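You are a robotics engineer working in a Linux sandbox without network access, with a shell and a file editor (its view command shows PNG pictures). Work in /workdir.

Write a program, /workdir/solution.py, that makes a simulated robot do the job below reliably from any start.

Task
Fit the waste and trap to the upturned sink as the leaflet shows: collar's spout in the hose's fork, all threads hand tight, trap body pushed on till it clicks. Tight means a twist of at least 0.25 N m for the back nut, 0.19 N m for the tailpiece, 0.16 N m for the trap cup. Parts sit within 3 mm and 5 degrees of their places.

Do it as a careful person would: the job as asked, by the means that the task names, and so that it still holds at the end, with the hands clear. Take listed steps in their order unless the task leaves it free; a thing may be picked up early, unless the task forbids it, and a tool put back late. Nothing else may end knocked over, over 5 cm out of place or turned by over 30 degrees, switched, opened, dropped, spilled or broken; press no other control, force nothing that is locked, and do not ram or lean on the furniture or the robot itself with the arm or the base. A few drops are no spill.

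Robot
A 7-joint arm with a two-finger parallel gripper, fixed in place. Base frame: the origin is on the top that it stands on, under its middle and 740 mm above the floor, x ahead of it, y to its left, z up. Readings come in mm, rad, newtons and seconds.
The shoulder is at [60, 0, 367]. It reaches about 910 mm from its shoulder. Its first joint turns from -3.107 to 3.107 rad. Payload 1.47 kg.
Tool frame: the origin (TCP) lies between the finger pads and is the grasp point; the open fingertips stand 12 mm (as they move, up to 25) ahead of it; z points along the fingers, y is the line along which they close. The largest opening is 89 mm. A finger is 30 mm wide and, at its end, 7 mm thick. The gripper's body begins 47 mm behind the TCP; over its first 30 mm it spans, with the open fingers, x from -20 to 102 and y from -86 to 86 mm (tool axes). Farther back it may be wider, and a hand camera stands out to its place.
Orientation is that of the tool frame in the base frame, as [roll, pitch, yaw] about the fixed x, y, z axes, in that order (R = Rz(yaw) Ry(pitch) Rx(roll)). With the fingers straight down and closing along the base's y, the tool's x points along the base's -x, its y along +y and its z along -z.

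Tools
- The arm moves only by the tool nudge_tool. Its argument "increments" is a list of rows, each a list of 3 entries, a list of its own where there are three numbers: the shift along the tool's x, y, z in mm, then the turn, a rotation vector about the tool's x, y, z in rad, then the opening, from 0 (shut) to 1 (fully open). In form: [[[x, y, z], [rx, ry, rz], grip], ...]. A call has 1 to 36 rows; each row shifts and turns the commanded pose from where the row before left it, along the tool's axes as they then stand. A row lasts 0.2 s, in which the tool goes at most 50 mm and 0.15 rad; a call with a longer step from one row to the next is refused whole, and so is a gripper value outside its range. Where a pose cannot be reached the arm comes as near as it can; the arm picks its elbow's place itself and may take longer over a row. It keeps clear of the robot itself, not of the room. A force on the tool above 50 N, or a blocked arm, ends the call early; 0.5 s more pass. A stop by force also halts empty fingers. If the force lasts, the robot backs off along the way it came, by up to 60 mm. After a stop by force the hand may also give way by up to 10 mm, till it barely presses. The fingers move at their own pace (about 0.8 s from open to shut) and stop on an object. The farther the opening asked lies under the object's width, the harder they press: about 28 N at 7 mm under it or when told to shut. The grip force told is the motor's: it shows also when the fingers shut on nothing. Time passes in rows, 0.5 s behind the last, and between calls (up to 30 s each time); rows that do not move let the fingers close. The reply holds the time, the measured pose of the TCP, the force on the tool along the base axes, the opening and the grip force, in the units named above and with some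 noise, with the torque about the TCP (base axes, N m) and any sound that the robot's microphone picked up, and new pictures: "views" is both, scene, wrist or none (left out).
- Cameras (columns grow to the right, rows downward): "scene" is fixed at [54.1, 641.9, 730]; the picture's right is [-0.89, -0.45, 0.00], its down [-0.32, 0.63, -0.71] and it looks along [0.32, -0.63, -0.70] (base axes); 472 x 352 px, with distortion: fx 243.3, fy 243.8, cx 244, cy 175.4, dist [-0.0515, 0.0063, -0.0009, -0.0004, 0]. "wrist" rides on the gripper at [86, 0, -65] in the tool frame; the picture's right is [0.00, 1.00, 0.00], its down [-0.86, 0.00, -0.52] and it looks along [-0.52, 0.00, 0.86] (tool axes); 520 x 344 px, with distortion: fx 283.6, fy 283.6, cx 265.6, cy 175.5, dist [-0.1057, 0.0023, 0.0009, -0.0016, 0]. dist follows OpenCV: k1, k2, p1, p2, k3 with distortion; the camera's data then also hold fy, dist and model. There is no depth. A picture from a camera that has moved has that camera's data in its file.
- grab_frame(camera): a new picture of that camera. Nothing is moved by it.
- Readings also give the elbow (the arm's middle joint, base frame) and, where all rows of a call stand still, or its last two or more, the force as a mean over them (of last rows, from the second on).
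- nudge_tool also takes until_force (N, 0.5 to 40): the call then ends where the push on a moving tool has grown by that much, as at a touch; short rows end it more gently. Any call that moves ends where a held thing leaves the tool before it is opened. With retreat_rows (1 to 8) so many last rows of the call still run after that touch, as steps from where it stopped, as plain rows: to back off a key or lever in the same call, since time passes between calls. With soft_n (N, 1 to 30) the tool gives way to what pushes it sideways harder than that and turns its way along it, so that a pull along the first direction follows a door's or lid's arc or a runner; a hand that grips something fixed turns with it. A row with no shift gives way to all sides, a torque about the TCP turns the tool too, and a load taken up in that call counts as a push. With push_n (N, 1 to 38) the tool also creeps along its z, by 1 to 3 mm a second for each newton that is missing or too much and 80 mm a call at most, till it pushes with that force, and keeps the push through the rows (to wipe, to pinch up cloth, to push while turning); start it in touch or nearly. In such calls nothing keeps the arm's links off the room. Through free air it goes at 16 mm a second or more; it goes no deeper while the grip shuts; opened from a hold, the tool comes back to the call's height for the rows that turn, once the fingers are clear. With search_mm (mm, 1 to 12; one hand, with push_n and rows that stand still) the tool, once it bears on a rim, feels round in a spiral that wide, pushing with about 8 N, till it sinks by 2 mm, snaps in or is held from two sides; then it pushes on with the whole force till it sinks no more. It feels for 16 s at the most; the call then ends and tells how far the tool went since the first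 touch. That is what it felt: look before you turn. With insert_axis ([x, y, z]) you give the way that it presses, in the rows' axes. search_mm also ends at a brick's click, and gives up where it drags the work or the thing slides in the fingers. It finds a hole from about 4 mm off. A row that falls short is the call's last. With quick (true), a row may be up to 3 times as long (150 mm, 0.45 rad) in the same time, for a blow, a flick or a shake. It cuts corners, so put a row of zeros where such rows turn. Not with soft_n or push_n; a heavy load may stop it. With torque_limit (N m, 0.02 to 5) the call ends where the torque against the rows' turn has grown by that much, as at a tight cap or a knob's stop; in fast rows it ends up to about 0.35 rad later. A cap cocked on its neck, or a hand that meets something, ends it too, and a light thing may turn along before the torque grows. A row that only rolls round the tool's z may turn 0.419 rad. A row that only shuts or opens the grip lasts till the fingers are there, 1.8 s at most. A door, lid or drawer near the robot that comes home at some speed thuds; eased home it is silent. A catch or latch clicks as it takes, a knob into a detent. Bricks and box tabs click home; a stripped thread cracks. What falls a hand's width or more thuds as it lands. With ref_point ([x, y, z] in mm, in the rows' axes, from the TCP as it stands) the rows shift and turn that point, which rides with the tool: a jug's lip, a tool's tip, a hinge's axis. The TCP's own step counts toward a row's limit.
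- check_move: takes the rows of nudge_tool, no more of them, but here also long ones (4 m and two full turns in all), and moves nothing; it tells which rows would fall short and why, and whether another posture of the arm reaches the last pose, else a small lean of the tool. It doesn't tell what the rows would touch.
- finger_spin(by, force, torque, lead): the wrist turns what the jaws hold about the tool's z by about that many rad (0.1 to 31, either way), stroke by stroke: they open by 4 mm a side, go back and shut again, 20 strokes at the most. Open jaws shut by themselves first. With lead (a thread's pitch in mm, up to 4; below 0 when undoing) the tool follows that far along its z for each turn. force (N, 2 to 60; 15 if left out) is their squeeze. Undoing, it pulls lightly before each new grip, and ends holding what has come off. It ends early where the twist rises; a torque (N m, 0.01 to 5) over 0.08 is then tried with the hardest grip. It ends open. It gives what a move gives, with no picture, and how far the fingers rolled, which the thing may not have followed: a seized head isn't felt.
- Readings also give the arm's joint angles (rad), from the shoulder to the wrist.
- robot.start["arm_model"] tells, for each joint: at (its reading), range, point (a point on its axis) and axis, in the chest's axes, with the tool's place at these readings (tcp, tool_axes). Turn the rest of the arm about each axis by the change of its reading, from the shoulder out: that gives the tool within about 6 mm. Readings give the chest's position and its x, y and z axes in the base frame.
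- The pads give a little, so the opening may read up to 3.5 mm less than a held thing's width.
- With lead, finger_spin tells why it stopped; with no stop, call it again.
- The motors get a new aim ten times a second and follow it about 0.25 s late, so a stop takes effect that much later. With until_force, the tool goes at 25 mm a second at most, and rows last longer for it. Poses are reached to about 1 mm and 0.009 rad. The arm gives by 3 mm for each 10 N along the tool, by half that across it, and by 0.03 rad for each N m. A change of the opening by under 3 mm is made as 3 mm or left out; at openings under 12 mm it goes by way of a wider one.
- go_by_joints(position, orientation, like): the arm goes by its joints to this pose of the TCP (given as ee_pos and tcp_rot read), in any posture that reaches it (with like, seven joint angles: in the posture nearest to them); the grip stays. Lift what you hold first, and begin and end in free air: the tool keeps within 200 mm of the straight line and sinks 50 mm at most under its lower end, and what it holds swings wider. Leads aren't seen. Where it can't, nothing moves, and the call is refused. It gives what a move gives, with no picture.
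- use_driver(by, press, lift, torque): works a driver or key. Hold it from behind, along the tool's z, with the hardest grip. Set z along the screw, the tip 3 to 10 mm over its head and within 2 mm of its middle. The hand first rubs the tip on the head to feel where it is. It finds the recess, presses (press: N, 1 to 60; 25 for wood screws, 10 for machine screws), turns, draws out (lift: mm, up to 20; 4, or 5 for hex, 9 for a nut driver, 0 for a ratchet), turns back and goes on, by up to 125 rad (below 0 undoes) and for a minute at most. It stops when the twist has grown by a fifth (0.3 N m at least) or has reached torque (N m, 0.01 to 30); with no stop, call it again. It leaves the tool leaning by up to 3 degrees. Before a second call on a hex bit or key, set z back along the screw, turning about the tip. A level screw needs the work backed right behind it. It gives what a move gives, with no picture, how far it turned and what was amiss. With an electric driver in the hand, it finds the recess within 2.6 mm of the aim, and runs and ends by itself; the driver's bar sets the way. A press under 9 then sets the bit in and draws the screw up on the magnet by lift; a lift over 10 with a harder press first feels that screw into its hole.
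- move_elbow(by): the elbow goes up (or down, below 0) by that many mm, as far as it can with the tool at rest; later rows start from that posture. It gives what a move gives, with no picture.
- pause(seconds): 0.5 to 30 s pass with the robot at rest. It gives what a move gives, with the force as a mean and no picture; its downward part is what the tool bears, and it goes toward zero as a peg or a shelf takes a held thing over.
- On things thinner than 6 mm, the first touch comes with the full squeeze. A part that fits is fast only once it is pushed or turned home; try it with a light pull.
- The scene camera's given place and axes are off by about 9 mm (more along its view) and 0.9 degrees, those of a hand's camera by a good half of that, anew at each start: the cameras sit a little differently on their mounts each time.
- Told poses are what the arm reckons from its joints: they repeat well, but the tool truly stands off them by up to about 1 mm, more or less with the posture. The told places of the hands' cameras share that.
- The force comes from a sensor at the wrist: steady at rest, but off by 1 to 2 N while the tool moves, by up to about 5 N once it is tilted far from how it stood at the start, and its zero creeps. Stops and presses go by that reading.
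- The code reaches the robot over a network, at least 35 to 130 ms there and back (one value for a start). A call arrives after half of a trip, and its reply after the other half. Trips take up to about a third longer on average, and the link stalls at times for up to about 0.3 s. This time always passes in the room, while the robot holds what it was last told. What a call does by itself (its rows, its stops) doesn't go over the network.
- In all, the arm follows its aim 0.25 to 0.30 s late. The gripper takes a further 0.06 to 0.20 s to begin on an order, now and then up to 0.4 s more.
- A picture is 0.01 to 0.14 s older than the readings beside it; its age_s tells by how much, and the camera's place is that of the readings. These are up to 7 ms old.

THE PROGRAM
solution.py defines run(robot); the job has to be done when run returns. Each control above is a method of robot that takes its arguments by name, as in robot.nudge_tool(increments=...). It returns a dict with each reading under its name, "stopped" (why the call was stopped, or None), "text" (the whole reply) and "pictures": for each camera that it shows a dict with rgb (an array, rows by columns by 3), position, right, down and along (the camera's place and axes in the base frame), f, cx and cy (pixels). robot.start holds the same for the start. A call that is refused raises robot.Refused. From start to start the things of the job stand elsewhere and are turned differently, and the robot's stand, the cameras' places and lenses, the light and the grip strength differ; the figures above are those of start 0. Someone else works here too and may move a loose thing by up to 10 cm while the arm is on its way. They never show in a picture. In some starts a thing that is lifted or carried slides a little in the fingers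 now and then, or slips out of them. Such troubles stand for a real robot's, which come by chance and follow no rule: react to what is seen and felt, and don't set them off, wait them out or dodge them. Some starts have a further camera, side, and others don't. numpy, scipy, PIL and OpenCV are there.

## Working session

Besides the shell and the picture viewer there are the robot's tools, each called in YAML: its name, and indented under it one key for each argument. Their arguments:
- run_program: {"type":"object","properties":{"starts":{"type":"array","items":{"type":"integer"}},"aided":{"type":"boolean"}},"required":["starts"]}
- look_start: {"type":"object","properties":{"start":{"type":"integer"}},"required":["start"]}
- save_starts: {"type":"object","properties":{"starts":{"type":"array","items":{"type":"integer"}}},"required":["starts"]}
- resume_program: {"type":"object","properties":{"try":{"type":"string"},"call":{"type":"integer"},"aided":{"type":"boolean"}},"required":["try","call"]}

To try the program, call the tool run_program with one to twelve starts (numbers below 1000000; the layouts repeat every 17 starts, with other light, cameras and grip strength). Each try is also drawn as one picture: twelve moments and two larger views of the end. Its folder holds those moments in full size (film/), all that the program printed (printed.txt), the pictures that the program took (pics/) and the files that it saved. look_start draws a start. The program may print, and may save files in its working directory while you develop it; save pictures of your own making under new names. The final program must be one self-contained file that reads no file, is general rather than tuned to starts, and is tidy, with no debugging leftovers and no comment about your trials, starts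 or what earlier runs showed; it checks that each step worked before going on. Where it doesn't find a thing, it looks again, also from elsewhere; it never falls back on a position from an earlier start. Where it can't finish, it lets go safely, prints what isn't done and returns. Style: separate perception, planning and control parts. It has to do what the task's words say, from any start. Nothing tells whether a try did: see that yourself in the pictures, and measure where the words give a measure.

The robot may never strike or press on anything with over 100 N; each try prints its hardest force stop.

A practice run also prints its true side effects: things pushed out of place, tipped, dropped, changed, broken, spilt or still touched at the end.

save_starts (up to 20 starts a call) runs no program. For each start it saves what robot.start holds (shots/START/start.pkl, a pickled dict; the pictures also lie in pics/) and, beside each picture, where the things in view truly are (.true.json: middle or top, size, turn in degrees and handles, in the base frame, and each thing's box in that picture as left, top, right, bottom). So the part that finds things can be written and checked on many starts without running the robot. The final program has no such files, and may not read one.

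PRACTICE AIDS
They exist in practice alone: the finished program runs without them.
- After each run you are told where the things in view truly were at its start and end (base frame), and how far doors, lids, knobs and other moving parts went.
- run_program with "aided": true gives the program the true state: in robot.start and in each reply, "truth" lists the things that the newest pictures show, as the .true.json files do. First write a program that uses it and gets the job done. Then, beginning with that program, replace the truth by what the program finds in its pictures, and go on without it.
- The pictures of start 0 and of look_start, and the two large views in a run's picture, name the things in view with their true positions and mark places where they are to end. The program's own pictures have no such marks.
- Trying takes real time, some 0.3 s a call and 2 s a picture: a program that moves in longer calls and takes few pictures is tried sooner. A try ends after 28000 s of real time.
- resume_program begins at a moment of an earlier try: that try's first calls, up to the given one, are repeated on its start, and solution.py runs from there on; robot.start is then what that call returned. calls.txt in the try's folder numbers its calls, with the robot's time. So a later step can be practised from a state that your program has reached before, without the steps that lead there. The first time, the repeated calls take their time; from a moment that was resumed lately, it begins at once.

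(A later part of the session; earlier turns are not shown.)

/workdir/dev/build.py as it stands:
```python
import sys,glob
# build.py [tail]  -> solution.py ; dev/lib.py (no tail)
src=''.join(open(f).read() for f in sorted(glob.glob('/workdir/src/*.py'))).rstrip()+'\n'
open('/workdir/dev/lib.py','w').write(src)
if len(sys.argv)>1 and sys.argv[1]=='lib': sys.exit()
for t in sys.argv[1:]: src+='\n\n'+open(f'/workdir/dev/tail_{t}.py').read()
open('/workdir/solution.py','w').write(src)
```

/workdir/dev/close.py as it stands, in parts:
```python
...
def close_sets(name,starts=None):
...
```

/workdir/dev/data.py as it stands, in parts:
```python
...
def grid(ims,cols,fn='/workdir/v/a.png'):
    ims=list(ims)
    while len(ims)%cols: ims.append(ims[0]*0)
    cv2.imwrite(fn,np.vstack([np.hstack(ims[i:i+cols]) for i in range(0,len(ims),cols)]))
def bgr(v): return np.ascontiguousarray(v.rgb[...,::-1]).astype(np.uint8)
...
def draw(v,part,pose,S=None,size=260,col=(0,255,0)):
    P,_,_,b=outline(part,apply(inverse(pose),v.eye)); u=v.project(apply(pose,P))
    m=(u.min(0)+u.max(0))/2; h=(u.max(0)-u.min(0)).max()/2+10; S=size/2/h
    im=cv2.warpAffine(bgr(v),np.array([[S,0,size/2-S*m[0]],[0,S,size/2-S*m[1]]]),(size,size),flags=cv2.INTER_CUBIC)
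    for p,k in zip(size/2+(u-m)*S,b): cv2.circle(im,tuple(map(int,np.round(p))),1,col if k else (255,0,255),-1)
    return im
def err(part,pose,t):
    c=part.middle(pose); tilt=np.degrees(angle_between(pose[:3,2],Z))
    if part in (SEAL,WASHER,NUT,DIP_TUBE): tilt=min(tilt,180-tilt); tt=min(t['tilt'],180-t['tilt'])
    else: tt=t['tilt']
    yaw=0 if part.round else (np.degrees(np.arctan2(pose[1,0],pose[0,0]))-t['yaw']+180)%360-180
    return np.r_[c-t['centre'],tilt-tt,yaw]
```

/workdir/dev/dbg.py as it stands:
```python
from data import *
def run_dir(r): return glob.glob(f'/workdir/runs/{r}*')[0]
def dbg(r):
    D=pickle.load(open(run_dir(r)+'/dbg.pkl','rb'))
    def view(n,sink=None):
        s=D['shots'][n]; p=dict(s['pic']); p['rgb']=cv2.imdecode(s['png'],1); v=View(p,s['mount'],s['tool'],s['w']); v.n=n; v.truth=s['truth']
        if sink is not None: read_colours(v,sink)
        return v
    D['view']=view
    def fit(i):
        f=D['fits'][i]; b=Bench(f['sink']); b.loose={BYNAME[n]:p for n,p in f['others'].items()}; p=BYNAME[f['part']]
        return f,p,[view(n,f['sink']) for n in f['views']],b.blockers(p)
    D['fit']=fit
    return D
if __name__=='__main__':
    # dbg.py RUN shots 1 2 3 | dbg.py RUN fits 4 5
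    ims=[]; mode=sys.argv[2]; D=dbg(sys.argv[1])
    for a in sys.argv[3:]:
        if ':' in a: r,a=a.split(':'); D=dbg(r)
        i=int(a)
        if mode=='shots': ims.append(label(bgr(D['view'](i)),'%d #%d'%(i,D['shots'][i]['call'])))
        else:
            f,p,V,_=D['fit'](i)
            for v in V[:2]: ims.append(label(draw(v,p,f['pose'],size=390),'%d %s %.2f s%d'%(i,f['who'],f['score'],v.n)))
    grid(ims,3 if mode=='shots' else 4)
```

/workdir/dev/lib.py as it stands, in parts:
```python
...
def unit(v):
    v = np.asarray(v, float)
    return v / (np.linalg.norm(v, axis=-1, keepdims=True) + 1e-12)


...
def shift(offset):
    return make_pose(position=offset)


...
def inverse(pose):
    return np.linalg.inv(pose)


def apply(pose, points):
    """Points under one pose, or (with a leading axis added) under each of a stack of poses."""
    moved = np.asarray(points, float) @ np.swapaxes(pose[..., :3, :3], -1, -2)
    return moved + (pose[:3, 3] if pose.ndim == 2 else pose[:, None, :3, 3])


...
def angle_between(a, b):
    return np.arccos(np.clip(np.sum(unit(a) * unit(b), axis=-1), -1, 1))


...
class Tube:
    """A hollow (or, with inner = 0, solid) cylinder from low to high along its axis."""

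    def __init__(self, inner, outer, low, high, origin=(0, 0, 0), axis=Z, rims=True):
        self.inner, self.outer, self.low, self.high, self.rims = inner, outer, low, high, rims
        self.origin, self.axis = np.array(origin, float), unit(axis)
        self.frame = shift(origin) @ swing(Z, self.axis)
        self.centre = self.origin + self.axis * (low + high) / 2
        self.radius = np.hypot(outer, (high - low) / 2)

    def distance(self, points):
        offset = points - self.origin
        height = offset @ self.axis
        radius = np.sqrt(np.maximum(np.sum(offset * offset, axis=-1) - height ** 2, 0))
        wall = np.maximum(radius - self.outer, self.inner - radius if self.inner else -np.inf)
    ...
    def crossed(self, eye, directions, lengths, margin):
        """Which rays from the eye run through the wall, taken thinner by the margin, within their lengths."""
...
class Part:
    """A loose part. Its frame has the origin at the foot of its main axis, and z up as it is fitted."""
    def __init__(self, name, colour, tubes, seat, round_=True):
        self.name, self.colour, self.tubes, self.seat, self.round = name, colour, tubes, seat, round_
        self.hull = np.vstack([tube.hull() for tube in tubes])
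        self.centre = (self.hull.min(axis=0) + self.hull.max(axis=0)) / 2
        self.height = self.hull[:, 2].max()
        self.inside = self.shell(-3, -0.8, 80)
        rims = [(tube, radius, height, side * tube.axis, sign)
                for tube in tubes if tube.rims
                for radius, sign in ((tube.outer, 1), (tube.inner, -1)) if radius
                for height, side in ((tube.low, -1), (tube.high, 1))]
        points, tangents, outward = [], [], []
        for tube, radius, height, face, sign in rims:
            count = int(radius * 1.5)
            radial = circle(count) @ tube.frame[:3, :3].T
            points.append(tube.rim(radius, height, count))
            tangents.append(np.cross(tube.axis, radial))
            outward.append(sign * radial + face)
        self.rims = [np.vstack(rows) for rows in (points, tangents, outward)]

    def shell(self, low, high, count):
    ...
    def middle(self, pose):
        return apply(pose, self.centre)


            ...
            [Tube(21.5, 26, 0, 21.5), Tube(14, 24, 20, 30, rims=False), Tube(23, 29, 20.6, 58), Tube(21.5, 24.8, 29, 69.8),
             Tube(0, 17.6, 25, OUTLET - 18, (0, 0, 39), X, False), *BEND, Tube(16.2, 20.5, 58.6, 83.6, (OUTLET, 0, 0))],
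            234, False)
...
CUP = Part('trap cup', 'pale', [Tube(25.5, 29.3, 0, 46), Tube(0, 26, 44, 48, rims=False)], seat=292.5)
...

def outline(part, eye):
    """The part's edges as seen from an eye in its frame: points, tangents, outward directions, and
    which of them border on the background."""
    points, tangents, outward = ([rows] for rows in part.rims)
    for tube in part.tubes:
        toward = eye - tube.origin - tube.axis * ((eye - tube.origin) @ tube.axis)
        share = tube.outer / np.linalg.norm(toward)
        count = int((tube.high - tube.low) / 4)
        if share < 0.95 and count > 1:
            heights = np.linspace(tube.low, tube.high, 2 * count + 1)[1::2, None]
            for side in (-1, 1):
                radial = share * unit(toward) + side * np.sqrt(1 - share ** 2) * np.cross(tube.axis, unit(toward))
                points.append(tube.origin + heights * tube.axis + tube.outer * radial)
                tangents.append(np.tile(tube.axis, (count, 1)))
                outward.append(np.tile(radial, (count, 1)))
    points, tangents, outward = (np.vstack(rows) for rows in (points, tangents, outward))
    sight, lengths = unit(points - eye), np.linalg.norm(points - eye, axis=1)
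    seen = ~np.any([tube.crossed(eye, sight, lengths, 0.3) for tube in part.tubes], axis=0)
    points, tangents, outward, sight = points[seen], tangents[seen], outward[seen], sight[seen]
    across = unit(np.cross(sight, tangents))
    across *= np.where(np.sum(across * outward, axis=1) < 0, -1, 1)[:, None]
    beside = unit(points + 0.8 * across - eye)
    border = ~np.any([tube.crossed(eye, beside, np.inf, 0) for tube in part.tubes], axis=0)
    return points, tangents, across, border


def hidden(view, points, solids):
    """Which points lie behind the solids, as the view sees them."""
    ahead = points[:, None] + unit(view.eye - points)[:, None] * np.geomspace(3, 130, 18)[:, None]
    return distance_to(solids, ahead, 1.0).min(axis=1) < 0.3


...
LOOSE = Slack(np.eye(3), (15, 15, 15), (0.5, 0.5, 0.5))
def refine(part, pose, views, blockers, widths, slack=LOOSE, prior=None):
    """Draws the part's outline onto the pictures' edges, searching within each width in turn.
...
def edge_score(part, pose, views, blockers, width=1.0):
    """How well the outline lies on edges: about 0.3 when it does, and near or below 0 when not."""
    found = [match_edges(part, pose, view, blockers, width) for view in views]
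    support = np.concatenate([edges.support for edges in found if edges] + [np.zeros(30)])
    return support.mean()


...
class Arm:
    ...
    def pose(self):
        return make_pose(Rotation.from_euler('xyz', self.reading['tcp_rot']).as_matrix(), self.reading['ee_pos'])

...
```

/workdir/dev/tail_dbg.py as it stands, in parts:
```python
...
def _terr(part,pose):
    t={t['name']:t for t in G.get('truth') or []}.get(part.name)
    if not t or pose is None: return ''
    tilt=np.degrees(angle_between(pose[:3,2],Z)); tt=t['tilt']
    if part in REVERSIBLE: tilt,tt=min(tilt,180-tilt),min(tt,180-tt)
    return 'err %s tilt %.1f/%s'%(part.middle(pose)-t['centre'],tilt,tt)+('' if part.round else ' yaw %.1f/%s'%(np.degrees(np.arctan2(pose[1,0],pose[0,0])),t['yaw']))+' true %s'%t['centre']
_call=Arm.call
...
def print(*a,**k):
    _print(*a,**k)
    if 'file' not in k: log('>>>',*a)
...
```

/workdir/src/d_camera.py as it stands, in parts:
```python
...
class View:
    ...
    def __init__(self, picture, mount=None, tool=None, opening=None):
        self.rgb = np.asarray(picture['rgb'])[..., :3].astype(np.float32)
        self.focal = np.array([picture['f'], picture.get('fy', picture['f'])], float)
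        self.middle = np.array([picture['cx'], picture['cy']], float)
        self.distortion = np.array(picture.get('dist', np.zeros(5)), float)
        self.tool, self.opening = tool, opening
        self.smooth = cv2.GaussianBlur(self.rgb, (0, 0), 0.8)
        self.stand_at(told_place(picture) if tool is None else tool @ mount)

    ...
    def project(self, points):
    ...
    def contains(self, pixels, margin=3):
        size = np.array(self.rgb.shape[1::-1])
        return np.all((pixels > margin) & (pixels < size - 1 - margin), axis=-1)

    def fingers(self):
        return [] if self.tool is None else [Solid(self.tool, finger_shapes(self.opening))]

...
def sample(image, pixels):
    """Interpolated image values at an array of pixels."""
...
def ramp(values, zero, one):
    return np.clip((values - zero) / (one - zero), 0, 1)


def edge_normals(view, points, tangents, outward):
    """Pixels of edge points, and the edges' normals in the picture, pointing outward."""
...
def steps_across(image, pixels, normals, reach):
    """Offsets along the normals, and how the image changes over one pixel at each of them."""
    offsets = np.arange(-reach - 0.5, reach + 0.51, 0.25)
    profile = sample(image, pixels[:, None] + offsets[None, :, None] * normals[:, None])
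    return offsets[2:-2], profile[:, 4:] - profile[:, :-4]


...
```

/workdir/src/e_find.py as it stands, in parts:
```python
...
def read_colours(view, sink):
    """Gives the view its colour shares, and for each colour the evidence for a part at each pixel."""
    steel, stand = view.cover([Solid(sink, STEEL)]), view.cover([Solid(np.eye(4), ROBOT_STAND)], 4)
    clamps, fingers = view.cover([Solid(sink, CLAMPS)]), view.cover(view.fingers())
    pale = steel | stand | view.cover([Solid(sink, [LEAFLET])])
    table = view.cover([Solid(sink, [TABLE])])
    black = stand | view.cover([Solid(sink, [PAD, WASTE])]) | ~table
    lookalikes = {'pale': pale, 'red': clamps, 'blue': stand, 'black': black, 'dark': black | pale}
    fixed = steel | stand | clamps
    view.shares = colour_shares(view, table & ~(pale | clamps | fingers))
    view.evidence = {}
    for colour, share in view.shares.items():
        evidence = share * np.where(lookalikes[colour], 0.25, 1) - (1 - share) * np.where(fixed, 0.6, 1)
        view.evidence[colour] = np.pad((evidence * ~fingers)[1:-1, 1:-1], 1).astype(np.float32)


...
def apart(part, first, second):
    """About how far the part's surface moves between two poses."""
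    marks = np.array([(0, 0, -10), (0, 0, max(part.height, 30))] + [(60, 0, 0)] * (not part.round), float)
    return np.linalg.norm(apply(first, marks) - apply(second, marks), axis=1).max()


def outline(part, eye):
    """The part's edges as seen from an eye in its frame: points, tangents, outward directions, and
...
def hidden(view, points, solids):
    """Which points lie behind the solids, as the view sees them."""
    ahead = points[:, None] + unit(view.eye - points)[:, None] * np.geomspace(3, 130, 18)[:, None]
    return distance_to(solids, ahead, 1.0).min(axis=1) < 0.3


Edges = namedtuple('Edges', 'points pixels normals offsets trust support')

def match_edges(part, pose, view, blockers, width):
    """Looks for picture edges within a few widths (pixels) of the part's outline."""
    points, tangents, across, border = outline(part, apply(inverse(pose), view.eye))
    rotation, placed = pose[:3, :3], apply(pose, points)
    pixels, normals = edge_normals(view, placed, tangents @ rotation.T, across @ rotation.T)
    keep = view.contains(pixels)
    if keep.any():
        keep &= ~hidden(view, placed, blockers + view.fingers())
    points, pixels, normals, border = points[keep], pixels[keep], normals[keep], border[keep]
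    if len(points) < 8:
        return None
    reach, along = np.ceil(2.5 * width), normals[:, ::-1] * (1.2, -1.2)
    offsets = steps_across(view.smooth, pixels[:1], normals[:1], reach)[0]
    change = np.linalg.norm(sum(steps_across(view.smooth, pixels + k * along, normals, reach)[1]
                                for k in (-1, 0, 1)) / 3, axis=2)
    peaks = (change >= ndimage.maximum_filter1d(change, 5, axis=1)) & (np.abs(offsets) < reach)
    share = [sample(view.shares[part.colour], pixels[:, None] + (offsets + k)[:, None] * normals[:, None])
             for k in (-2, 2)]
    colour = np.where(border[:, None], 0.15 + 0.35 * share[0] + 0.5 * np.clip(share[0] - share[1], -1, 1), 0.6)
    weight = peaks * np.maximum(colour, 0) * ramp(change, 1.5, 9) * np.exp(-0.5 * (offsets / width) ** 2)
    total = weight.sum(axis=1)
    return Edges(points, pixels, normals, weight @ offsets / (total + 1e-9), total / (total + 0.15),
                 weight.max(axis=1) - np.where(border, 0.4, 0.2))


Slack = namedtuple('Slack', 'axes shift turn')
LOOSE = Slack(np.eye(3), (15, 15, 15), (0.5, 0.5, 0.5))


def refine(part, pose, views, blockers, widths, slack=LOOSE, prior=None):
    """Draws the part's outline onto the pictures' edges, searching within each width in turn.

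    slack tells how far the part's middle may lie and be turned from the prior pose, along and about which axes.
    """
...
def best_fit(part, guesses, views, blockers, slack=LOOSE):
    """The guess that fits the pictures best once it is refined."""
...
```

View /workdir/v/a.png

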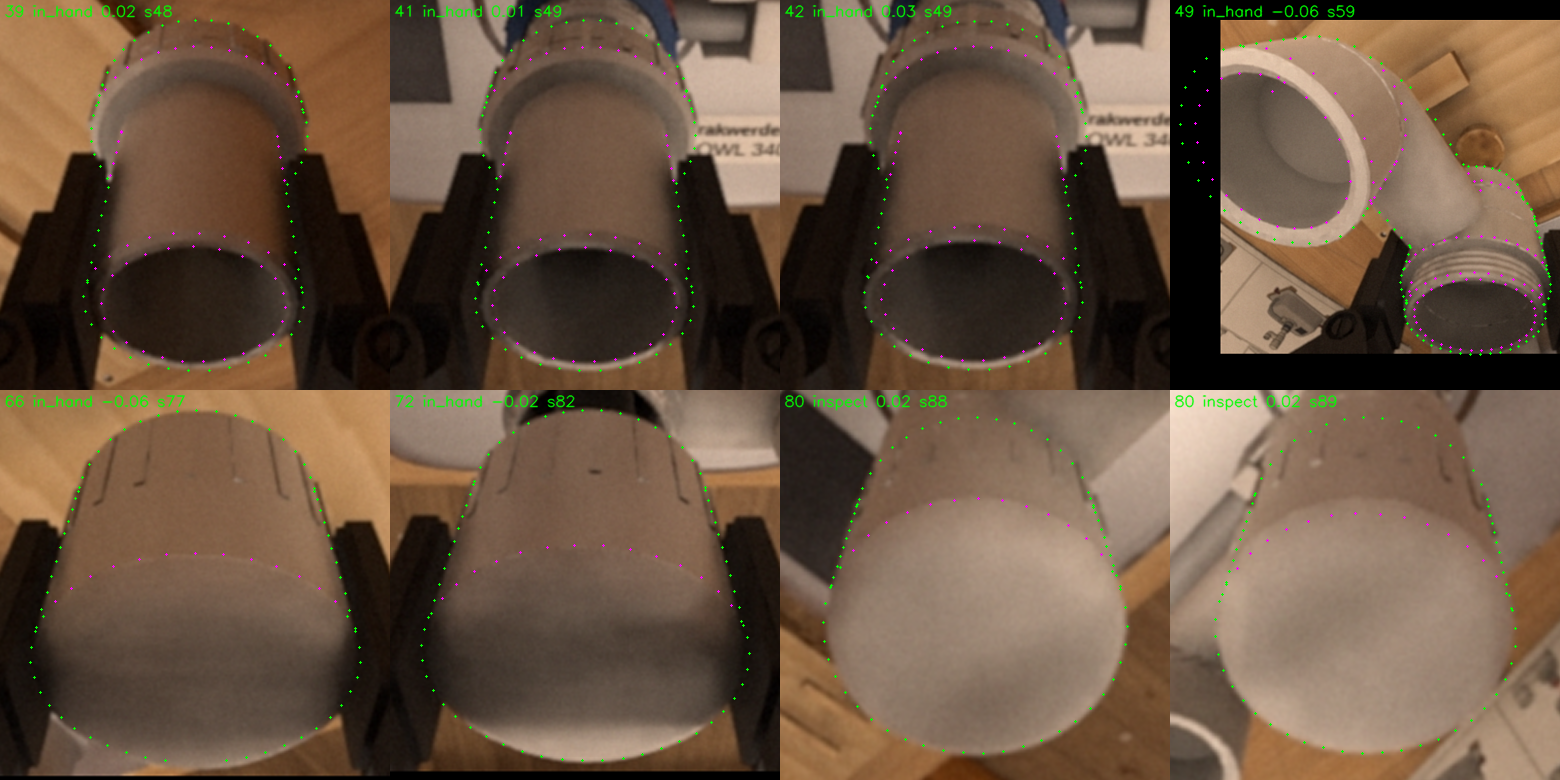

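```bash
cd /workdir && python3 - <<'E'
import re
p='src/e_find.py'; s=open(p).read()
old=s[s.index("def match_edges("):s.index("Slack = namedtuple")]
new='''def match_edges(part, pose, view, blockers, width):
    """Looks for picture edges within a few widths (pixels, or more from very near) of the part's outline.

    Where the view's colours have been read, the outline should also have the part's colour on its inner side.
    """
    points, tangents, across, border = outline(part, apply(inverse(pose), view.eye))
    rotation, placed = pose[:3, :3], apply(pose, points)
    pixels, normals = edge_normals(view, placed, tangents @ rotation.T, across @ rotation.T)
    keep = view.contains(pixels)
    if keep.any():
        keep &= ~hidden(view, placed, blockers + view.fingers())
    points, pixels, normals, border = points[keep], pixels[keep], normals[keep], border[keep]
    if len(points) < 8:
        return None
    width *= max(1, 0.6 * view.focal[0] / np.linalg.norm(part.middle(pose) - view.eye))
    reach, along = np.ceil(2.5 * width), normals[:, ::-1] * (1.2, -1.2)
    offsets = steps_across(view.smooth, pixels[:1], normals[:1], reach)[0]
    change = np.linalg.norm(sum(steps_across(view.smooth, pixels + k * along, normals, reach)[1]
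                                for k in (-1, 0, 1)) / 3, axis=2)
    peaks = (change >= ndimage.maximum_filter1d(change, 5, axis=1)) & (np.abs(offsets) < reach)
    colour, due = 0.6, 0.2
    if view.shares:
        within, beyond = (sample(view.shares[part.colour], pixels[:, None] + (offsets + k)[:, None] * normals[:, None])
                          for k in (-2, 2))
        colour = np.where(border[:, None], np.maximum(0.15 + 0.85 * within - 0.5 * beyond, 0), colour)
        due = np.where(border, 0.4, due)
    weight = peaks * colour * ramp(change, 1.5, 9) * np.exp(-0.5 * (offsets / width) ** 2)
    total = weight.sum(axis=1)
    return Edges(points, pixels, normals, weight @ offsets / (total + 1e-9), total / (total + 0.15),
                 weight.max(axis=1) - due)


'''
s=s.replace(old,new); open(p,'w').write(s)
p='src/d_camera.py'; s=open(p).read()
s=s.replace("""        self.tool, self.opening = tool, opening
""","""        self.tool, self.opening = tool, opening
        self.shares, self.evidence = {}, {}
""")
open(p,'w').write(s)
p='src/e_find.py'; s=open(p).read()
s=s.replace("    view.evidence = {}\n",""); open(p,'w').write(s)
E
python3 dev/build.py lib
cat > dev/t23.py <<'E'
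from dbg import *
for r in sys.argv[1:]:
  D=dbg(r); seen=set()
  for i,f in enumerate(D['fits']):
    if f['who'] not in('in_hand','inspect','recheck') or tuple(f['views']) in seen: continue
    seen.add(tuple(f['views']))
    f,p,V,B=D['fit'](i)
    t={t['name']:t for t in V[-1].truth}.get(p.name)
    out=[]
    for col in (1,0):
        if not col:
            for v in V: v.shares={}
        s=best_fit(p,[f['guess']],V,B,Slack(*f['slack']))
        rng=np.random.default_rng(0)
        wrong=[best_fit(p,[shift(f['slack'][0]@(np.array(d)))@f['guess']],V,B,Slack(*f['slack'])) for d in ((8,0,0),(-8,0,0),(0,0,8),(0,0,-8),(25,0,0),(0,25,0))]
        w=[x.score for x in wrong if apart(p,x.pose,s.pose)>3]
        out.append('%5.2f (wrong %5.2f n%d) %s'%(s.score,max(w+[-1]),len(w),err(p,s.pose,t).round(1) if t else ''))
    print(i,f['who'][:7],p.name[:8],' | '.join(out))
E
cd dev && OMP_NUM_THREADS=1 python3 t23.py 026
```

```text
6 recheck waste se  0.33 (wrong  0.24 n4) [-0.5  0.3 -0.1 -0.5  0. ] |  0.26 (wrong  0.19 n6) [-0.5  0.3 -0.1 -0.6  0. ]
7 in_hand waste se  0.16 (wrong -0.01 n4) [-0.1 -0.7  0.3 -0.8  0. ] |  0.18 (wrong  0.05 n6) [-0.1 -0.7  0.3 -0.8  0. ]
9 in_hand waste se  0.16 (wrong  0.02 n6) [-0.2 -0.1  0.6 -0.4  0. ] |  0.18 (wrong  0.10 n6) [-0.2 -0.   0.7 -0.4  0. ]
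11 inspect waste se  0.29 (wrong -0.14 n3) [-0.4 -0.6  0.8  0.6  0. ] |  0.26 (wrong  0.02 n4) [-0.5 -0.5  0.9  0.3  0. ]
13 recheck overflow  0.12 (wrong  0.08 n6) [-0.3  0.5  0.2  0.4 -0.1] |  0.20 (wrong  0.15 n6) [-0.3  0.5  0.2  0.4 -0.1]
14 in_hand overflow  0.08 (wrong -0.00 n4) [-0.2  0.3  0.6  0.7 -0. ] |  0.24 (wrong  0.11 n4) [-0.5  0.2  0.9  0.5 -0.1]
16 in_hand overflow  0.12 (wrong  0.01 n4) [ 0.1 -0.5  0.1 -0.5  0. ] |  0.20 (wrong  0.14 n5) [ 0.1 -0.5  0.  -0.5  0.1]
18 inspect overflow  0.09 (wrong -0.12 n4) [-0.3 -0.7 -0.2  0.3 -0.3] |  0.23 (wrong  0.02 n4) [-0.3 -0.7 -0.3  0.3 -0.5]
20 recheck fibre wa  0.28 (wrong  0.23 n5) [-0.3  0.8  0.   1.1  0. ] |  0.22 (wrong  0.15 n6) [-0.3  0.8  0.1  1.1  0. ]
21 in_hand fibre wa  0.25 (wrong -0.22 n2) [-0.3 -0.3  0.3  1.4  0. ] |  0.21 (wrong  0.10 n6) [-0.4 -0.3  0.3  1.5  0. ]
22 in_hand fibre wa  0.28 (wrong -0.22 n2) [-0.5 -1.1  0.4 -0.4  0. ] |  0.23 (wrong  0.11 n5) [-0.5 -1.1  0.3 -0.5  0. ]
23 inspect fibre wa  0.21 (wrong -0.17 n3) [ 0.1  0.1 -0.   1.   0. ] |  0.19 (wrong  0.02 n4) [ 0.1  0.1 -0.   0.9  0. ]
25 recheck back nut  0.19 (wrong  0.14 n6) [ 0.4 -0.2  0.7  0.5  0. ] |  0.21 (wrong  0.01 n6) [ 0.4 -0.2  0.8  0.5  0. ]
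26 in_hand back nut  0.12 (wrong  0.01 n4) [ 0.6 -0.5  1.1  1.1  0. ] |  0.16 (wrong  0.06 n4) [ 0.8 -0.5  1.2  1.   0. ]
28 in_hand back nut  0.16 (wrong  0.02 n4) [ 1.   0.1  1.4 -0.6  0. ] |  0.17 (wrong  0.06 n5) [ 0.8  0.   1.2 -0.6  0. ]
31 recheck back nut  0.19 (wrong  0.14 n6) [-0.5 -1.  -0.4  0.8  0. ] |  0.18 (wrong  0.16 n6) [-0.5 -1.  -0.4  0.5  0. ]
32 in_hand back nut  0.18 (wrong -0.03 n5) [-0.5 -0.4  0.2  1.   0. ] |  0.22 (wrong  0.09 n6) [-0.5 -0.4  0.2  0.9  0. ]
34 in_hand back nut  0.11 (wrong -0.01 n6) [ 0.8 -0.5  0.5 -0.8  0. ] |  0.21 (wrong  0.09 n6) [ 0.6 -0.5  0.6 -0.7  0. ]
36 inspect back nut  0.13 (wrong -0.10 n4) [-0.7 -0.5  0.5  0.6  0. ] |  0.16 (wrong  0.07 n5) [-0.7 -0.5  0.4  0.5  0. ]
38 recheck tailpiec  0.15 (wrong  0.11 n6) [-0.5  0.4 -0.   0.2  0. ] |  0.19 (wrong  0.14 n6) [-0.5  0.3  0.   0.2  0. ]
39 in_hand tailpiec  0.06 (wrong  0.03 n5) [-1.1  0.2  0.6  1.6  0. ] |  0.15 (wrong  0.09 n5) [-0.9 -0.3  0.9  0.7  0. ]
41 in_hand tailpiec  0.05 (wrong  0.06 n5) [ 0.3  0.2 -0.1  1.6  0. ] |  0.16 (wrong  0.13 n5) [-0.  -0.1  0.2  0.5  0. ]
43 inspect tailpiec  0.10 (wrong -0.11 n4) [-0.3 -0.3 -0.4  0.1  0. ] |  0.20 (wrong -0.02 n4) [-0.3 -0.3 -0.4  0.2  0. ]
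48 recheck trap bod  0.27 (wrong  0.12 n6) [-0.7 -0.5 -0.6  1.   0.6] |  0.25 (wrong  0.08 n6) [-0.7 -0.5 -0.6  1.   0.6]
49 in_hand trap bod -0.04 (wrong -0.10 n6) [-0.6 -0.3 -0.9  0.6  0.1] |  0.19 (wrong  0.11 n6) [-0.6  0.1 -0.3  0.9  0.4]
52 recheck trap bod  0.19 (wrong  0.07 n6) [-0.  -0.1 -0.6  0.5 -0. ] |  0.24 (wrong  0.09 n6) [-0.1 -0.1 -0.6  0.5 -0. ]
53 in_hand trap bod  0.10 (wrong -0.00 n6) [0.2 0.5 0.1 0.7 0.4] |  0.20 (wrong  0.09 n6) [ 0.2  0.4 -0.   0.6  0.4]
55 in_hand trap bod  0.18 (wrong  0.07 n6) [-0.1  0.5  0.1 -0.7  0. ] |  0.21 (wrong  0.11 n6) [-0.1  0.2 -0.4 -0.3  0.2]
57 inspect trap bod  0.12 (wrong -0.10 n4) [-0.4 -0.3 -0.7  0.4  0.4] |  0.21 (wrong -0.00 n4) [-0.4 -0.4 -0.8  0.4  0.4]
59 recheck dip tube  0.23 (wrong  0.15 n4) [-0.8 -0.5 -1.3  0.4  0. ] |  0.22 (wrong  0.16 n5) [-0.8 -0.5 -1.2  0.4  0. ]
60 in_hand dip tube  0.14 (wrong -0.18 n2) [-1.2 -0.2 -0.6  0.3  0. ] |  0.16 (wrong  0.03 n2) [-1.3 -0.2 -0.8  0.3  0. ]
62 in_hand dip tube  0.18 (wrong -0.04 n2) [-0.5  0.2  0.1 -0.8  0. ] |  0.18 (wrong  0.01 n2) [-0.5  0.2  0.1 -0.8  0. ]
63 inspect dip tube  0.07 (wrong -0.10 n4) [ 0.3  0.3 -0.8  1.4  0. ] |  0.13 (wrong  0.00 n4) [ 0.3  0.3 -0.9  1.4  0. ]
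65 recheck trap cup  0.10 (wrong -0.03 n5) [-0.2 -1.  -2.3  2.6  0. ] |  0.17 (wrong  0.07 n6) [-0.4 -0.9 -2.2  2.3  0. ]
66 in_hand trap cup -0.03 (wrong -0.11 n6) [-0.5 -0.1 -0.9  3.   0. ] |  0.17 (wrong  0.10 n6) [-0.6 -0.1 -0.8  2.9  0. ]
69 recheck trap cup  0.26 (wrong -0.00 n4) [-0.3  0.2 -1.7  1.6  0. ] |  0.23 (wrong  0.15 n5) [-0.3  0.2 -1.8  1.5  0. ]
70 in_hand trap cup  0.14 (wrong  0.05 n6) [ 0.8  0.2 -0.3  3.   0. ] |  0.20 (wrong  0.09 n6) [ 0.8  0.3 -0.3  3.   0. ]
72 in_hand trap cup  0.01 (wrong -0.07 n6) [-0.7 -0.1  0.3 -2.6  0. ] |  0.13 (wrong  0.10 n6) [-0.7 -0.1  0.3 -2.7  0. ]
75 recheck trap cup  0.18 (wrong  0.07 n5) [-0.7  0.1 -2.1  1.5  0. ] |  0.20 (wrong  0.06 n6) [-0.7  0.1 -2.   1.5  0. ]
76 in_hand trap cup  0.04 (wrong -0.06 n5) [ 0.3  1.  -0.1  3.6  0. ] |  0.18 (wrong  0.07 n5) [0.3 1.1 0.  3.5 0. ]
78 in_hand trap cup  0.03 (wrong -0.05 n6) [-0.8  0.5  0.  -2.5  0. ] |  0.16 (wrong  0.11 n6) [-1.   0.5  0.1 -2.4  0. ]
80 inspect trap cup  0.00 (wrong -0.11 n4) [-0.6 -0.4 -0.3  1.3  0. ] |  0.13 (wrong  0.11 n5) [-0.8 -0.2 -0.3  1.9  0. ]
```

```bash
cd /workdir && cat dev/t19.py dev/close.py | head -80; cat > dev/t24.py <<'E'
from dbg import *
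D=dbg('026'); ims=[]
for i in (64,65,68,69):
    f,p,V,B=D['fit'](i)
    for v in V:
        t={t['name']:t for t in v.truth}[p.name]; print(t)
        pose=shift(np.array(t['centre'],float)-(0,0,0))@shift((0,0,-25.5))
        P,_,_,b=outline(p,apply(inverse(pose),v.eye)); u=v.project(apply(pose,P))
        m=(u.min(0)+u.max(0))/2; h=(u.max(0)-u.min(0)).max()/2+10; size=390;S=size/2/h
        im=cv2.warpAffine(bgr(v),np.array([[S,0,size/2-S*m[0]],[0,S,size/2-S*m[1]]]),(size,size),flags=cv2.INTER_CUBIC)
        ims.append(cv2.convertScaleAbs(im,alpha=1.4))
grid(ims,3)
E
cd dev && OMP_NUM_THREADS=1 python3 t24.py
```

```text
from close import *
def bend(o,r=17): return [Tube(0, r, -9.5, 9.5, (o - 18 + 18 * np.sin(a), 0, 57 - 18 * np.cos(a)), (np.cos(a), 0, np.sin(a)), False) for a in np.radians([15, 45, 75])]
M={'waste seal':(lambda a,b,h:[Tube(a,b,4-h/2,4+h/2)],[22.5,29,6.4]),
 'overflow collar':(lambda a,b,h,r,l:[Tube(a,b,11-h/2,11+h/2),Tube(0,r,27,l,(0,0,11),X)],[22.8,29,22,8,56]),
 'fibre washer':(lambda a,b,h:[Tube(a,b,2-h/2,2+h/2)],[23.4,29,4]),
 'back nut':(lambda a,b,h:[Tube(a,b,7-h/2,7+h/2)],[22,28,14]),
 'tailpiece':(lambda R,n,a,b,h:[Tube(22,R,0,n),Tube(a,23,11,n+.4,rims=False),Tube(a,b,n+.4,h)],[27.5,14,17.3,20,66]),
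 'dip tube':(lambda a,b,h:[Tube(a,b,0,h)],[10.5,13,72]),
 'trap cup':(lambda R,n,b,h:[Tube(25.5,R,0,n),Tube(25.5,b,n,h),Tube(0,26,h-2,h+2,rims=False)],[29.6,24,29.1,47]),
 'trap body':(lambda a,rs,z1,rc,z2,rt,z3,ra,o,oi,ro,z4,z5:[Tube(a,rs,0,z1),Tube(a,rc,z1,z2),Tube(a,rt,z2,z3),Tube(0,ra,25,o-18,(0,0,39),X,False),*bend(o,ra),Tube(oi,ro,z4,z5,(o,0,0))],[20.5,25.5,20,29,58,24.8,70,17,78.5,17,20.5,60,84])}
import lib
lib.Part.shell=lambda *a:None
for name in sys.argv[1:]:
    mk,x=M[name]; x=np.array(x,float); base=BYNAME[name]; S=close_sets(name)
    def score(x,keep=False):
        p=Part(name,base.colour,mk(*x),0,base.round); out=[]
        for c in S:
            pose=refine(p,c['pose'],c['V'],c['block'][:2],(WIDE[2:]+NARROW if keep==2 else (1,.8,.7)))
            if keep: c['pose']=pose
            out.append(edge_score(p,pose,c['V'],c['block'][:2],0.8))
        return np.array(out)
    print(name,score(x,2)); best=score(x,True).mean()
    for step in (.8,.4,.2):
        for i in range(len(x)):
            y=[x+np.eye(len(x))[i]*step*k for k in (-1,1)]; sc=[score(v).mean() for v in y]
            if max(sc)>best: x=y[np.argmax(sc)]; best=score(x,True).mean()
        print('  ',x,'%.3f'%best,flush=True)
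    print('  ',score(x))
# cached close views (light copies) with poses
from data import *
import os
def close_sets(name,starts=None):
    P={}
    for f in ('10','32'): P.update(pickle.load(open(f'/workdir/v/poses{f}.pkl','rb')))
    out=[]
    for s in starts or SURVEYS:
        if s==21: continue
        D=pickle.load(open(SURVEYS[s],'rb')); sink=D['sink']; block=[Solid(sink,STEEL+CLAMPS),Solid(np.eye(4),ROBOT_STAND)]; p=BYNAME[name]
        V=[View(v['pic'],D['mount'],v['tool'],v['w']) for v in D['views'] if v['tag']==name]
        if len(V)<2 or np.linalg.norm(err(p,P[s,name],D['truth'][name])[:3])>8: continue
        for v in V:
            read_colours(v,sink); v.shares={p.colour:v.shares[p.colour]}; v.evidence={p.colour:v.evidence[p.colour]}
        block+=[q.solid(P[s,q.name]) for q in PARTS if q is not p]
        out.append(dict(s=s,V=V,block=block,pose=P[s,name],truth=D['truth'][name],sink=sink))
    return out
{'name': 'trap cup', 'centre': [257.0, 633.0, 44.0], 'size': [59.0, 59.0, 51.0], 'yaw': 97.0, 'tilt': 0, 'foot_top_z': [18.0, 69.0]}
{'name': 'trap cup', 'centre': [257.0, 633.0, 44.0], 'size': [59.0, 59.0, 51.0], 'yaw': 97.0, 'tilt': 0, 'foot_top_z': [18.0, 69.0]}
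{'name': 'trap cup', 'centre': [257.0, 633.0, 44.0], 'size': [59.0, 59.0, 51.0], 'yaw': 97.0, 'tilt': 0, 'foot_top_z': [18.0, 69.0]}
{'name': 'trap cup', 'centre': [256.0, 632.0, 44.0], 'size': [59.0, 59.0, 51.0], 'yaw': 97.0, 'tilt': 0, 'foot_top_z': [18.0, 69.0]}
{'name': 'trap cup', 'centre': [256.0, 632.0, 44.0], 'size': [59.0, 59.0, 51.0], 'yaw': 97.0, 'tilt': 0, 'foot_top_z': [18.0, 69.0]}
{'name': 'trap cup', 'centre': [256.0, 632.0, 44.0], 'size': [59.0, 59.0, 51.0], 'yaw': 97.0, 'tilt': 0, 'foot_top_z': [18.0, 69.0]}
```

View /workdir/v/a.png

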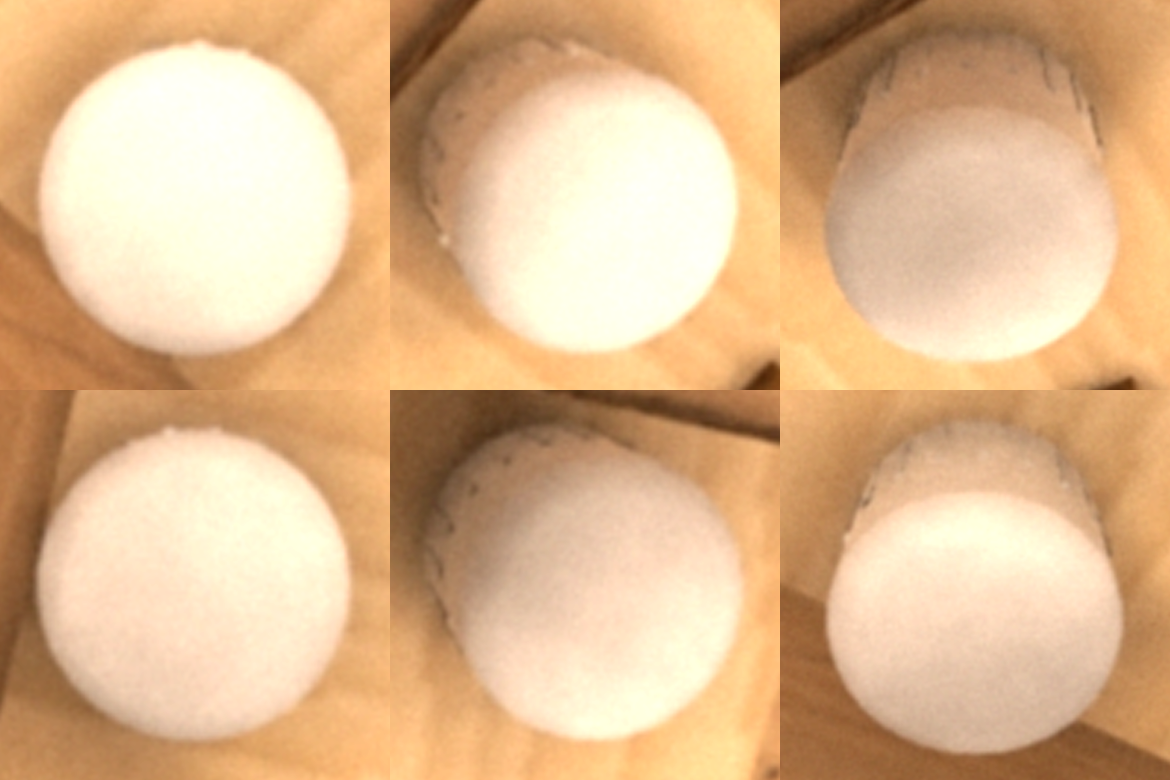

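```bash
cd /workdir && python3 - <<'E'
p='src/b_shapes.py'; s=open(p).read()
s=s.replace('''    """A hollow (or, with inner = 0, solid) cylinder from low to high along its axis."""

    def __init__(self, inner, outer, low, high, origin=(0, 0, 0), axis=Z, rims=True):''','''    """A hollow (or, with inner = 0, solid) cylinder from low to high along its axis.

    Its rims are 'sharp', 'round' (they show only against the background), or None (they lie within the part).
    """

    def __init__(self, inner, outer, low, high, origin=(0, 0, 0), axis=Z, rims='sharp'):''')
open(p,'w').write(s)
p='src/c_parts.py'; s=open(p).read()
s=s.replace("rims=False","rims=None").replace("X, False)","X, None)").replace("np.sin(a)), False)","np.sin(a)), None)")
s=s.replace("        points, tangents, outward = [], [], []\n","        points, tangents, outward, sharp = [], [], [], []\n")
s=s.replace("""            outward.append(sign * radial + face)
        self.rims = [np.vstack(rows) for rows in (points, tangents, outward)]""","""            outward.append(sign * radial + face)
            sharp.append(np.full(count, tube.rims == 'sharp'))
        self.rims = [np.concatenate(rows) for rows in (points, tangents, outward, sharp)]""")
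open(p,'w').write(s)
p='src/e_find.py'; s=open(p).read()
old=s[s.index("def outline("):s.index("def hidden(")]
new='''def outline(part, eye):
    """The part's edges as seen from an eye in its frame: points, tangents, outward directions, and
    which of them border on the background."""
    pieces = [part.rims]
    for tube in part.tubes:
        toward = eye - tube.origin - tube.axis * ((eye - tube.origin) @ tube.axis)
        share = tube.outer / np.linalg.norm(toward)
        count = int((tube.high - tube.low) / 4)
        if share < 0.95 and count > 1:
            heights = np.linspace(tube.low, tube.high, 2 * count + 1)[1::2, None]
            for side in (-1, 1):
                radial = share * unit(toward) + side * np.sqrt(1 - share ** 2) * np.cross(tube.axis, unit(toward))
                pieces.append((tube.origin + heights * tube.axis + tube.outer * radial, np.tile(tube.axis, (count, 1)),
                               np.tile(radial, (count, 1)), np.full(count, True)))
    points, tangents, outward, sharp = (np.concatenate(rows) for rows in zip(*pieces))
    sight, lengths = unit(points - eye), np.linalg.norm(points - eye, axis=1)
    across = unit(np.cross(sight, tangents))
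    across *= np.where(np.sum(across * outward, axis=1) < 0, -1, 1)[:, None]
    beside = unit(points + np.where(sharp, 0.8, 0.2)[:, None] * across - eye)
    border = ~np.any([tube.crossed(eye, beside, np.inf, 0) for tube in part.tubes], axis=0)
    seen = (sharp | border) & ~np.any([tube.crossed(eye, sight, lengths, 0.3) for tube in part.tubes], axis=0)
    return points[seen], tangents[seen], across[seen], border[seen]


'''
s=s.replace(old,new); open(p,'w').write(s)
E
python3 dev/build.py lib
cat > dev/t25.py <<'E'
from dbg import *
from close import close_sets
import lib
S=[]
for c in close_sets('trap cup'):
    t=c['truth']
    if t['tilt']==0:
        for v in c['V']: v.shares={}
        S.append(dict(V=c['V'],B=c['block'][:2],pose=shift((*CUP.middle(c['pose'])[:2],t['foot_top_z'][0]))))
D=dbg('026')
for i in (64,65,68,69,74,75,66,70,76,80):
    f,p,V,B=D['fit'](i)
    for v in V: v.shares={}
    t={t['name']:t for t in V[-1].truth}[p.name]
    S.append(dict(V=V,B=B,pose=shift((*CUP.middle(f['pose'])[:2],t['centre'][2]-25.5))))
print(len(S))
lib.Part.shell=lambda *a:None
mk=lambda z0,R,n,b,h,r2,d2,r3,d3:[Tube(25.5,R,z0,n,rims='round'),Tube(25.5,b,z0,h),Tube(0,r2,h-1,h+d2,rims='round'),Tube(0,r3,h-1,h+d3,rims='round')]
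x=np.array([0,29.4,24,29,46.5,27,2,22,3.3])
TIGHT=Slack(np.eye(3),(2,2,.3),(.001,)*3)
def score(x,keep=False):
    p=Part('c','pale',mk(*x),0); out=[]
    for c in S:
        pose=refine(p,c['pose'],c['V'],c['B'],(2,1.5,1,1,.8,.7) if keep==2 else (1,.8,.7),TIGHT)
        if keep: c['pose']=shift((*pose[:2,3],c['pose'][2,3]))
        out.append(edge_score(p,pose,c['V'],c['B'],0.8))
    return np.array(out)
print(score(x,2)); best=score(x,True).mean()
for step in (1.2,.6,.6,.3,.15):
    for i in range(len(x)):
        y=[x+np.eye(len(x))[i]*step*k*(3 if i==2 else 1) for k in (-1,1)]; sc=[score(v).mean() for v in y]
        if max(sc)>best: x=y[np.argmax(sc)]; best=score(x,True).mean()
    print('  ',x,'%.3f'%best,flush=True)
print(score(x))
p=Part('c','pale',mk(*x),0)
for c in S:
    s=best_fit(p,[c['pose']],c['V'],c['B'],LOOSE if len(c['V'])>1 else Slack(np.eye(3),(5,5,5),(.2,)*3)); print('%.2f'%s.score,'tilt %.1f'%np.degrees(angle_between(s.pose[:3,2],Z)),p.middle(s.pose)-p.middle(c['pose']))
E
cd dev && OMP_NUM_THREADS=1 python3 t25.py
```

```text
27
[-0.05 -0.08 -0.12 -0.09 -0.07 -0.05 -0.08 -0.11 -0.09 -0.04 -0.1  -0.05 -0.08 -0.05 -0.08 -0.06 -0.07  0.22  0.12  0.23  0.15  0.24  0.13  0.11  0.14  0.1   0.08]
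   [ 1.2 29.4 27.6 29.  46.5 27.   3.2 23.2  4.5] 0.014
   [ 1.8 29.4 25.8 29.  46.5 27.   2.6 23.2  4.5] 0.018
   [ 1.8 29.4 25.8 29.  46.5 27.   3.2 23.2  4.5] 0.018
   [ 1.8 29.1 26.7 29.  46.2 26.7  3.5 23.5  4.5] 0.022
   [ 1.8  29.1  26.7  29.15 46.05 26.85  3.65 23.65  4.35] 0.025
[-0.01 -0.08 -0.13 -0.06 -0.05 -0.06 -0.04 -0.1  -0.11 -0.05 -0.1  -0.04 -0.06 -0.03 -0.08 -0.03 -0.07  0.25  0.15  0.25  0.2   0.25  0.17  0.17  0.18  0.16  0.05]
-0.04 tilt 2.0 [ 0.87  1.04 -0.24]
-0.09 tilt 9.5 [ 2.    1.21 -0.22]
-0.07 tilt 4.1 [-0.76  2.45 -2.56]
-0.03 tilt 3.4 [-1.38  1.01 -0.79]
-0.03 tilt 3.8 [ 2.92  0.78 -2.81]
-0.04 tilt 1.4 [ 0.35 -0.1   0.05]
-0.03 tilt 2.2 [ 0.91  1.23 -2.15]
-0.06 tilt 6.5 [ 1.49  1.47 -4.  ]
-0.05 tilt 3.3 [-3.48  0.79 -8.44]
-0.04 tilt 6.4 [ 0.05 -1.54 -0.27]
-0.08 tilt 6.2 [ 3.09 -2.14 -4.07]
-0.03 tilt 1.8 [0.33 0.35 1.53]
0.06 tilt 7.4 [-0.16  2.6  -3.74]
0.03 tilt 8.4 [-0.28 -3.84 -2.58]
-0.02 tilt 6.3 [-0.18  1.62 -0.67]
-0.04 tilt 9.6 [ 1.46 -1.22  1.94]
-0.05 tilt 6.1 [-0.62 -3.14  2.75]
0.28 tilt 0.7 [ 0.14 -0.06 -1.06]
0.19 tilt 1.7 [-0.24  0.19  0.29]
0.28 tilt 0.5 [ 0.07  0.01 -0.89]
0.25 tilt 1.2 [0.37 0.17 1.03]
0.28 tilt 0.5 [ 0.16 -0.07 -0.94]
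0.22 tilt 1.1 [0.02 0.16 0.6 ]
0.20 tilt 1.3 [ 0.25 -0.23 -1.06]
0.24 tilt 1.5 [ 0.17  0.12 -0.09]
0.22 tilt 1.9 [0.01 0.24 0.09]
0.13 tilt 2.9 [ 0.4  -0.4   0.63]
```

```bash
cd /workdir/dev && cat > t26.py <<'E'
from dbg import *
from close import close_sets
ims=[]
for c in close_sets('trap cup',[0,1,2,3]):
    print(c['truth'],CUP.middle(c['pose']),edge_score(CUP,c['pose'],c['V'],c['block'][:2]))
    for v in c['V'][:2]: ims.append(draw(v,CUP,c['pose']))
grid(ims,4)
E
OMP_NUM_THREADS=1 python3 t26.py
```

```text
{'name': 'trap cup', 'centre': [171.0, 427.0, 44.0], 'size': [59.0, 59.0, 51.0], 'yaw': -123.0, 'tilt': 0, 'foot_top_z': [18.0, 69.0]} [170.84 427.49  42.28] -0.27008345357294145
{'name': 'trap cup', 'centre': [257.0, 633.0, 44.0], 'size': [59.0, 59.0, 51.0], 'yaw': 97.0, 'tilt': 0, 'foot_top_z': [18.0, 69.0]} [255.61 632.18  40.92] -0.30736640047698244
{'name': 'trap cup', 'centre': [572.0, 302.0, 34.0], 'size': [59.0, 59.0, 51.0], 'yaw': 72.0, 'tilt': 21, 'foot_top_z': [-4.0, 72.0]} [571.4  301.93  32.74] -0.29276360359593234
{'name': 'trap cup', 'centre': [298.0, 509.0, 44.0], 'size': [59.0, 59.0, 51.0], 'yaw': 170.0, 'tilt': 0, 'foot_top_z': [18.0, 69.0]} [298.67 509.73  40.56] -0.272142864418804
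```

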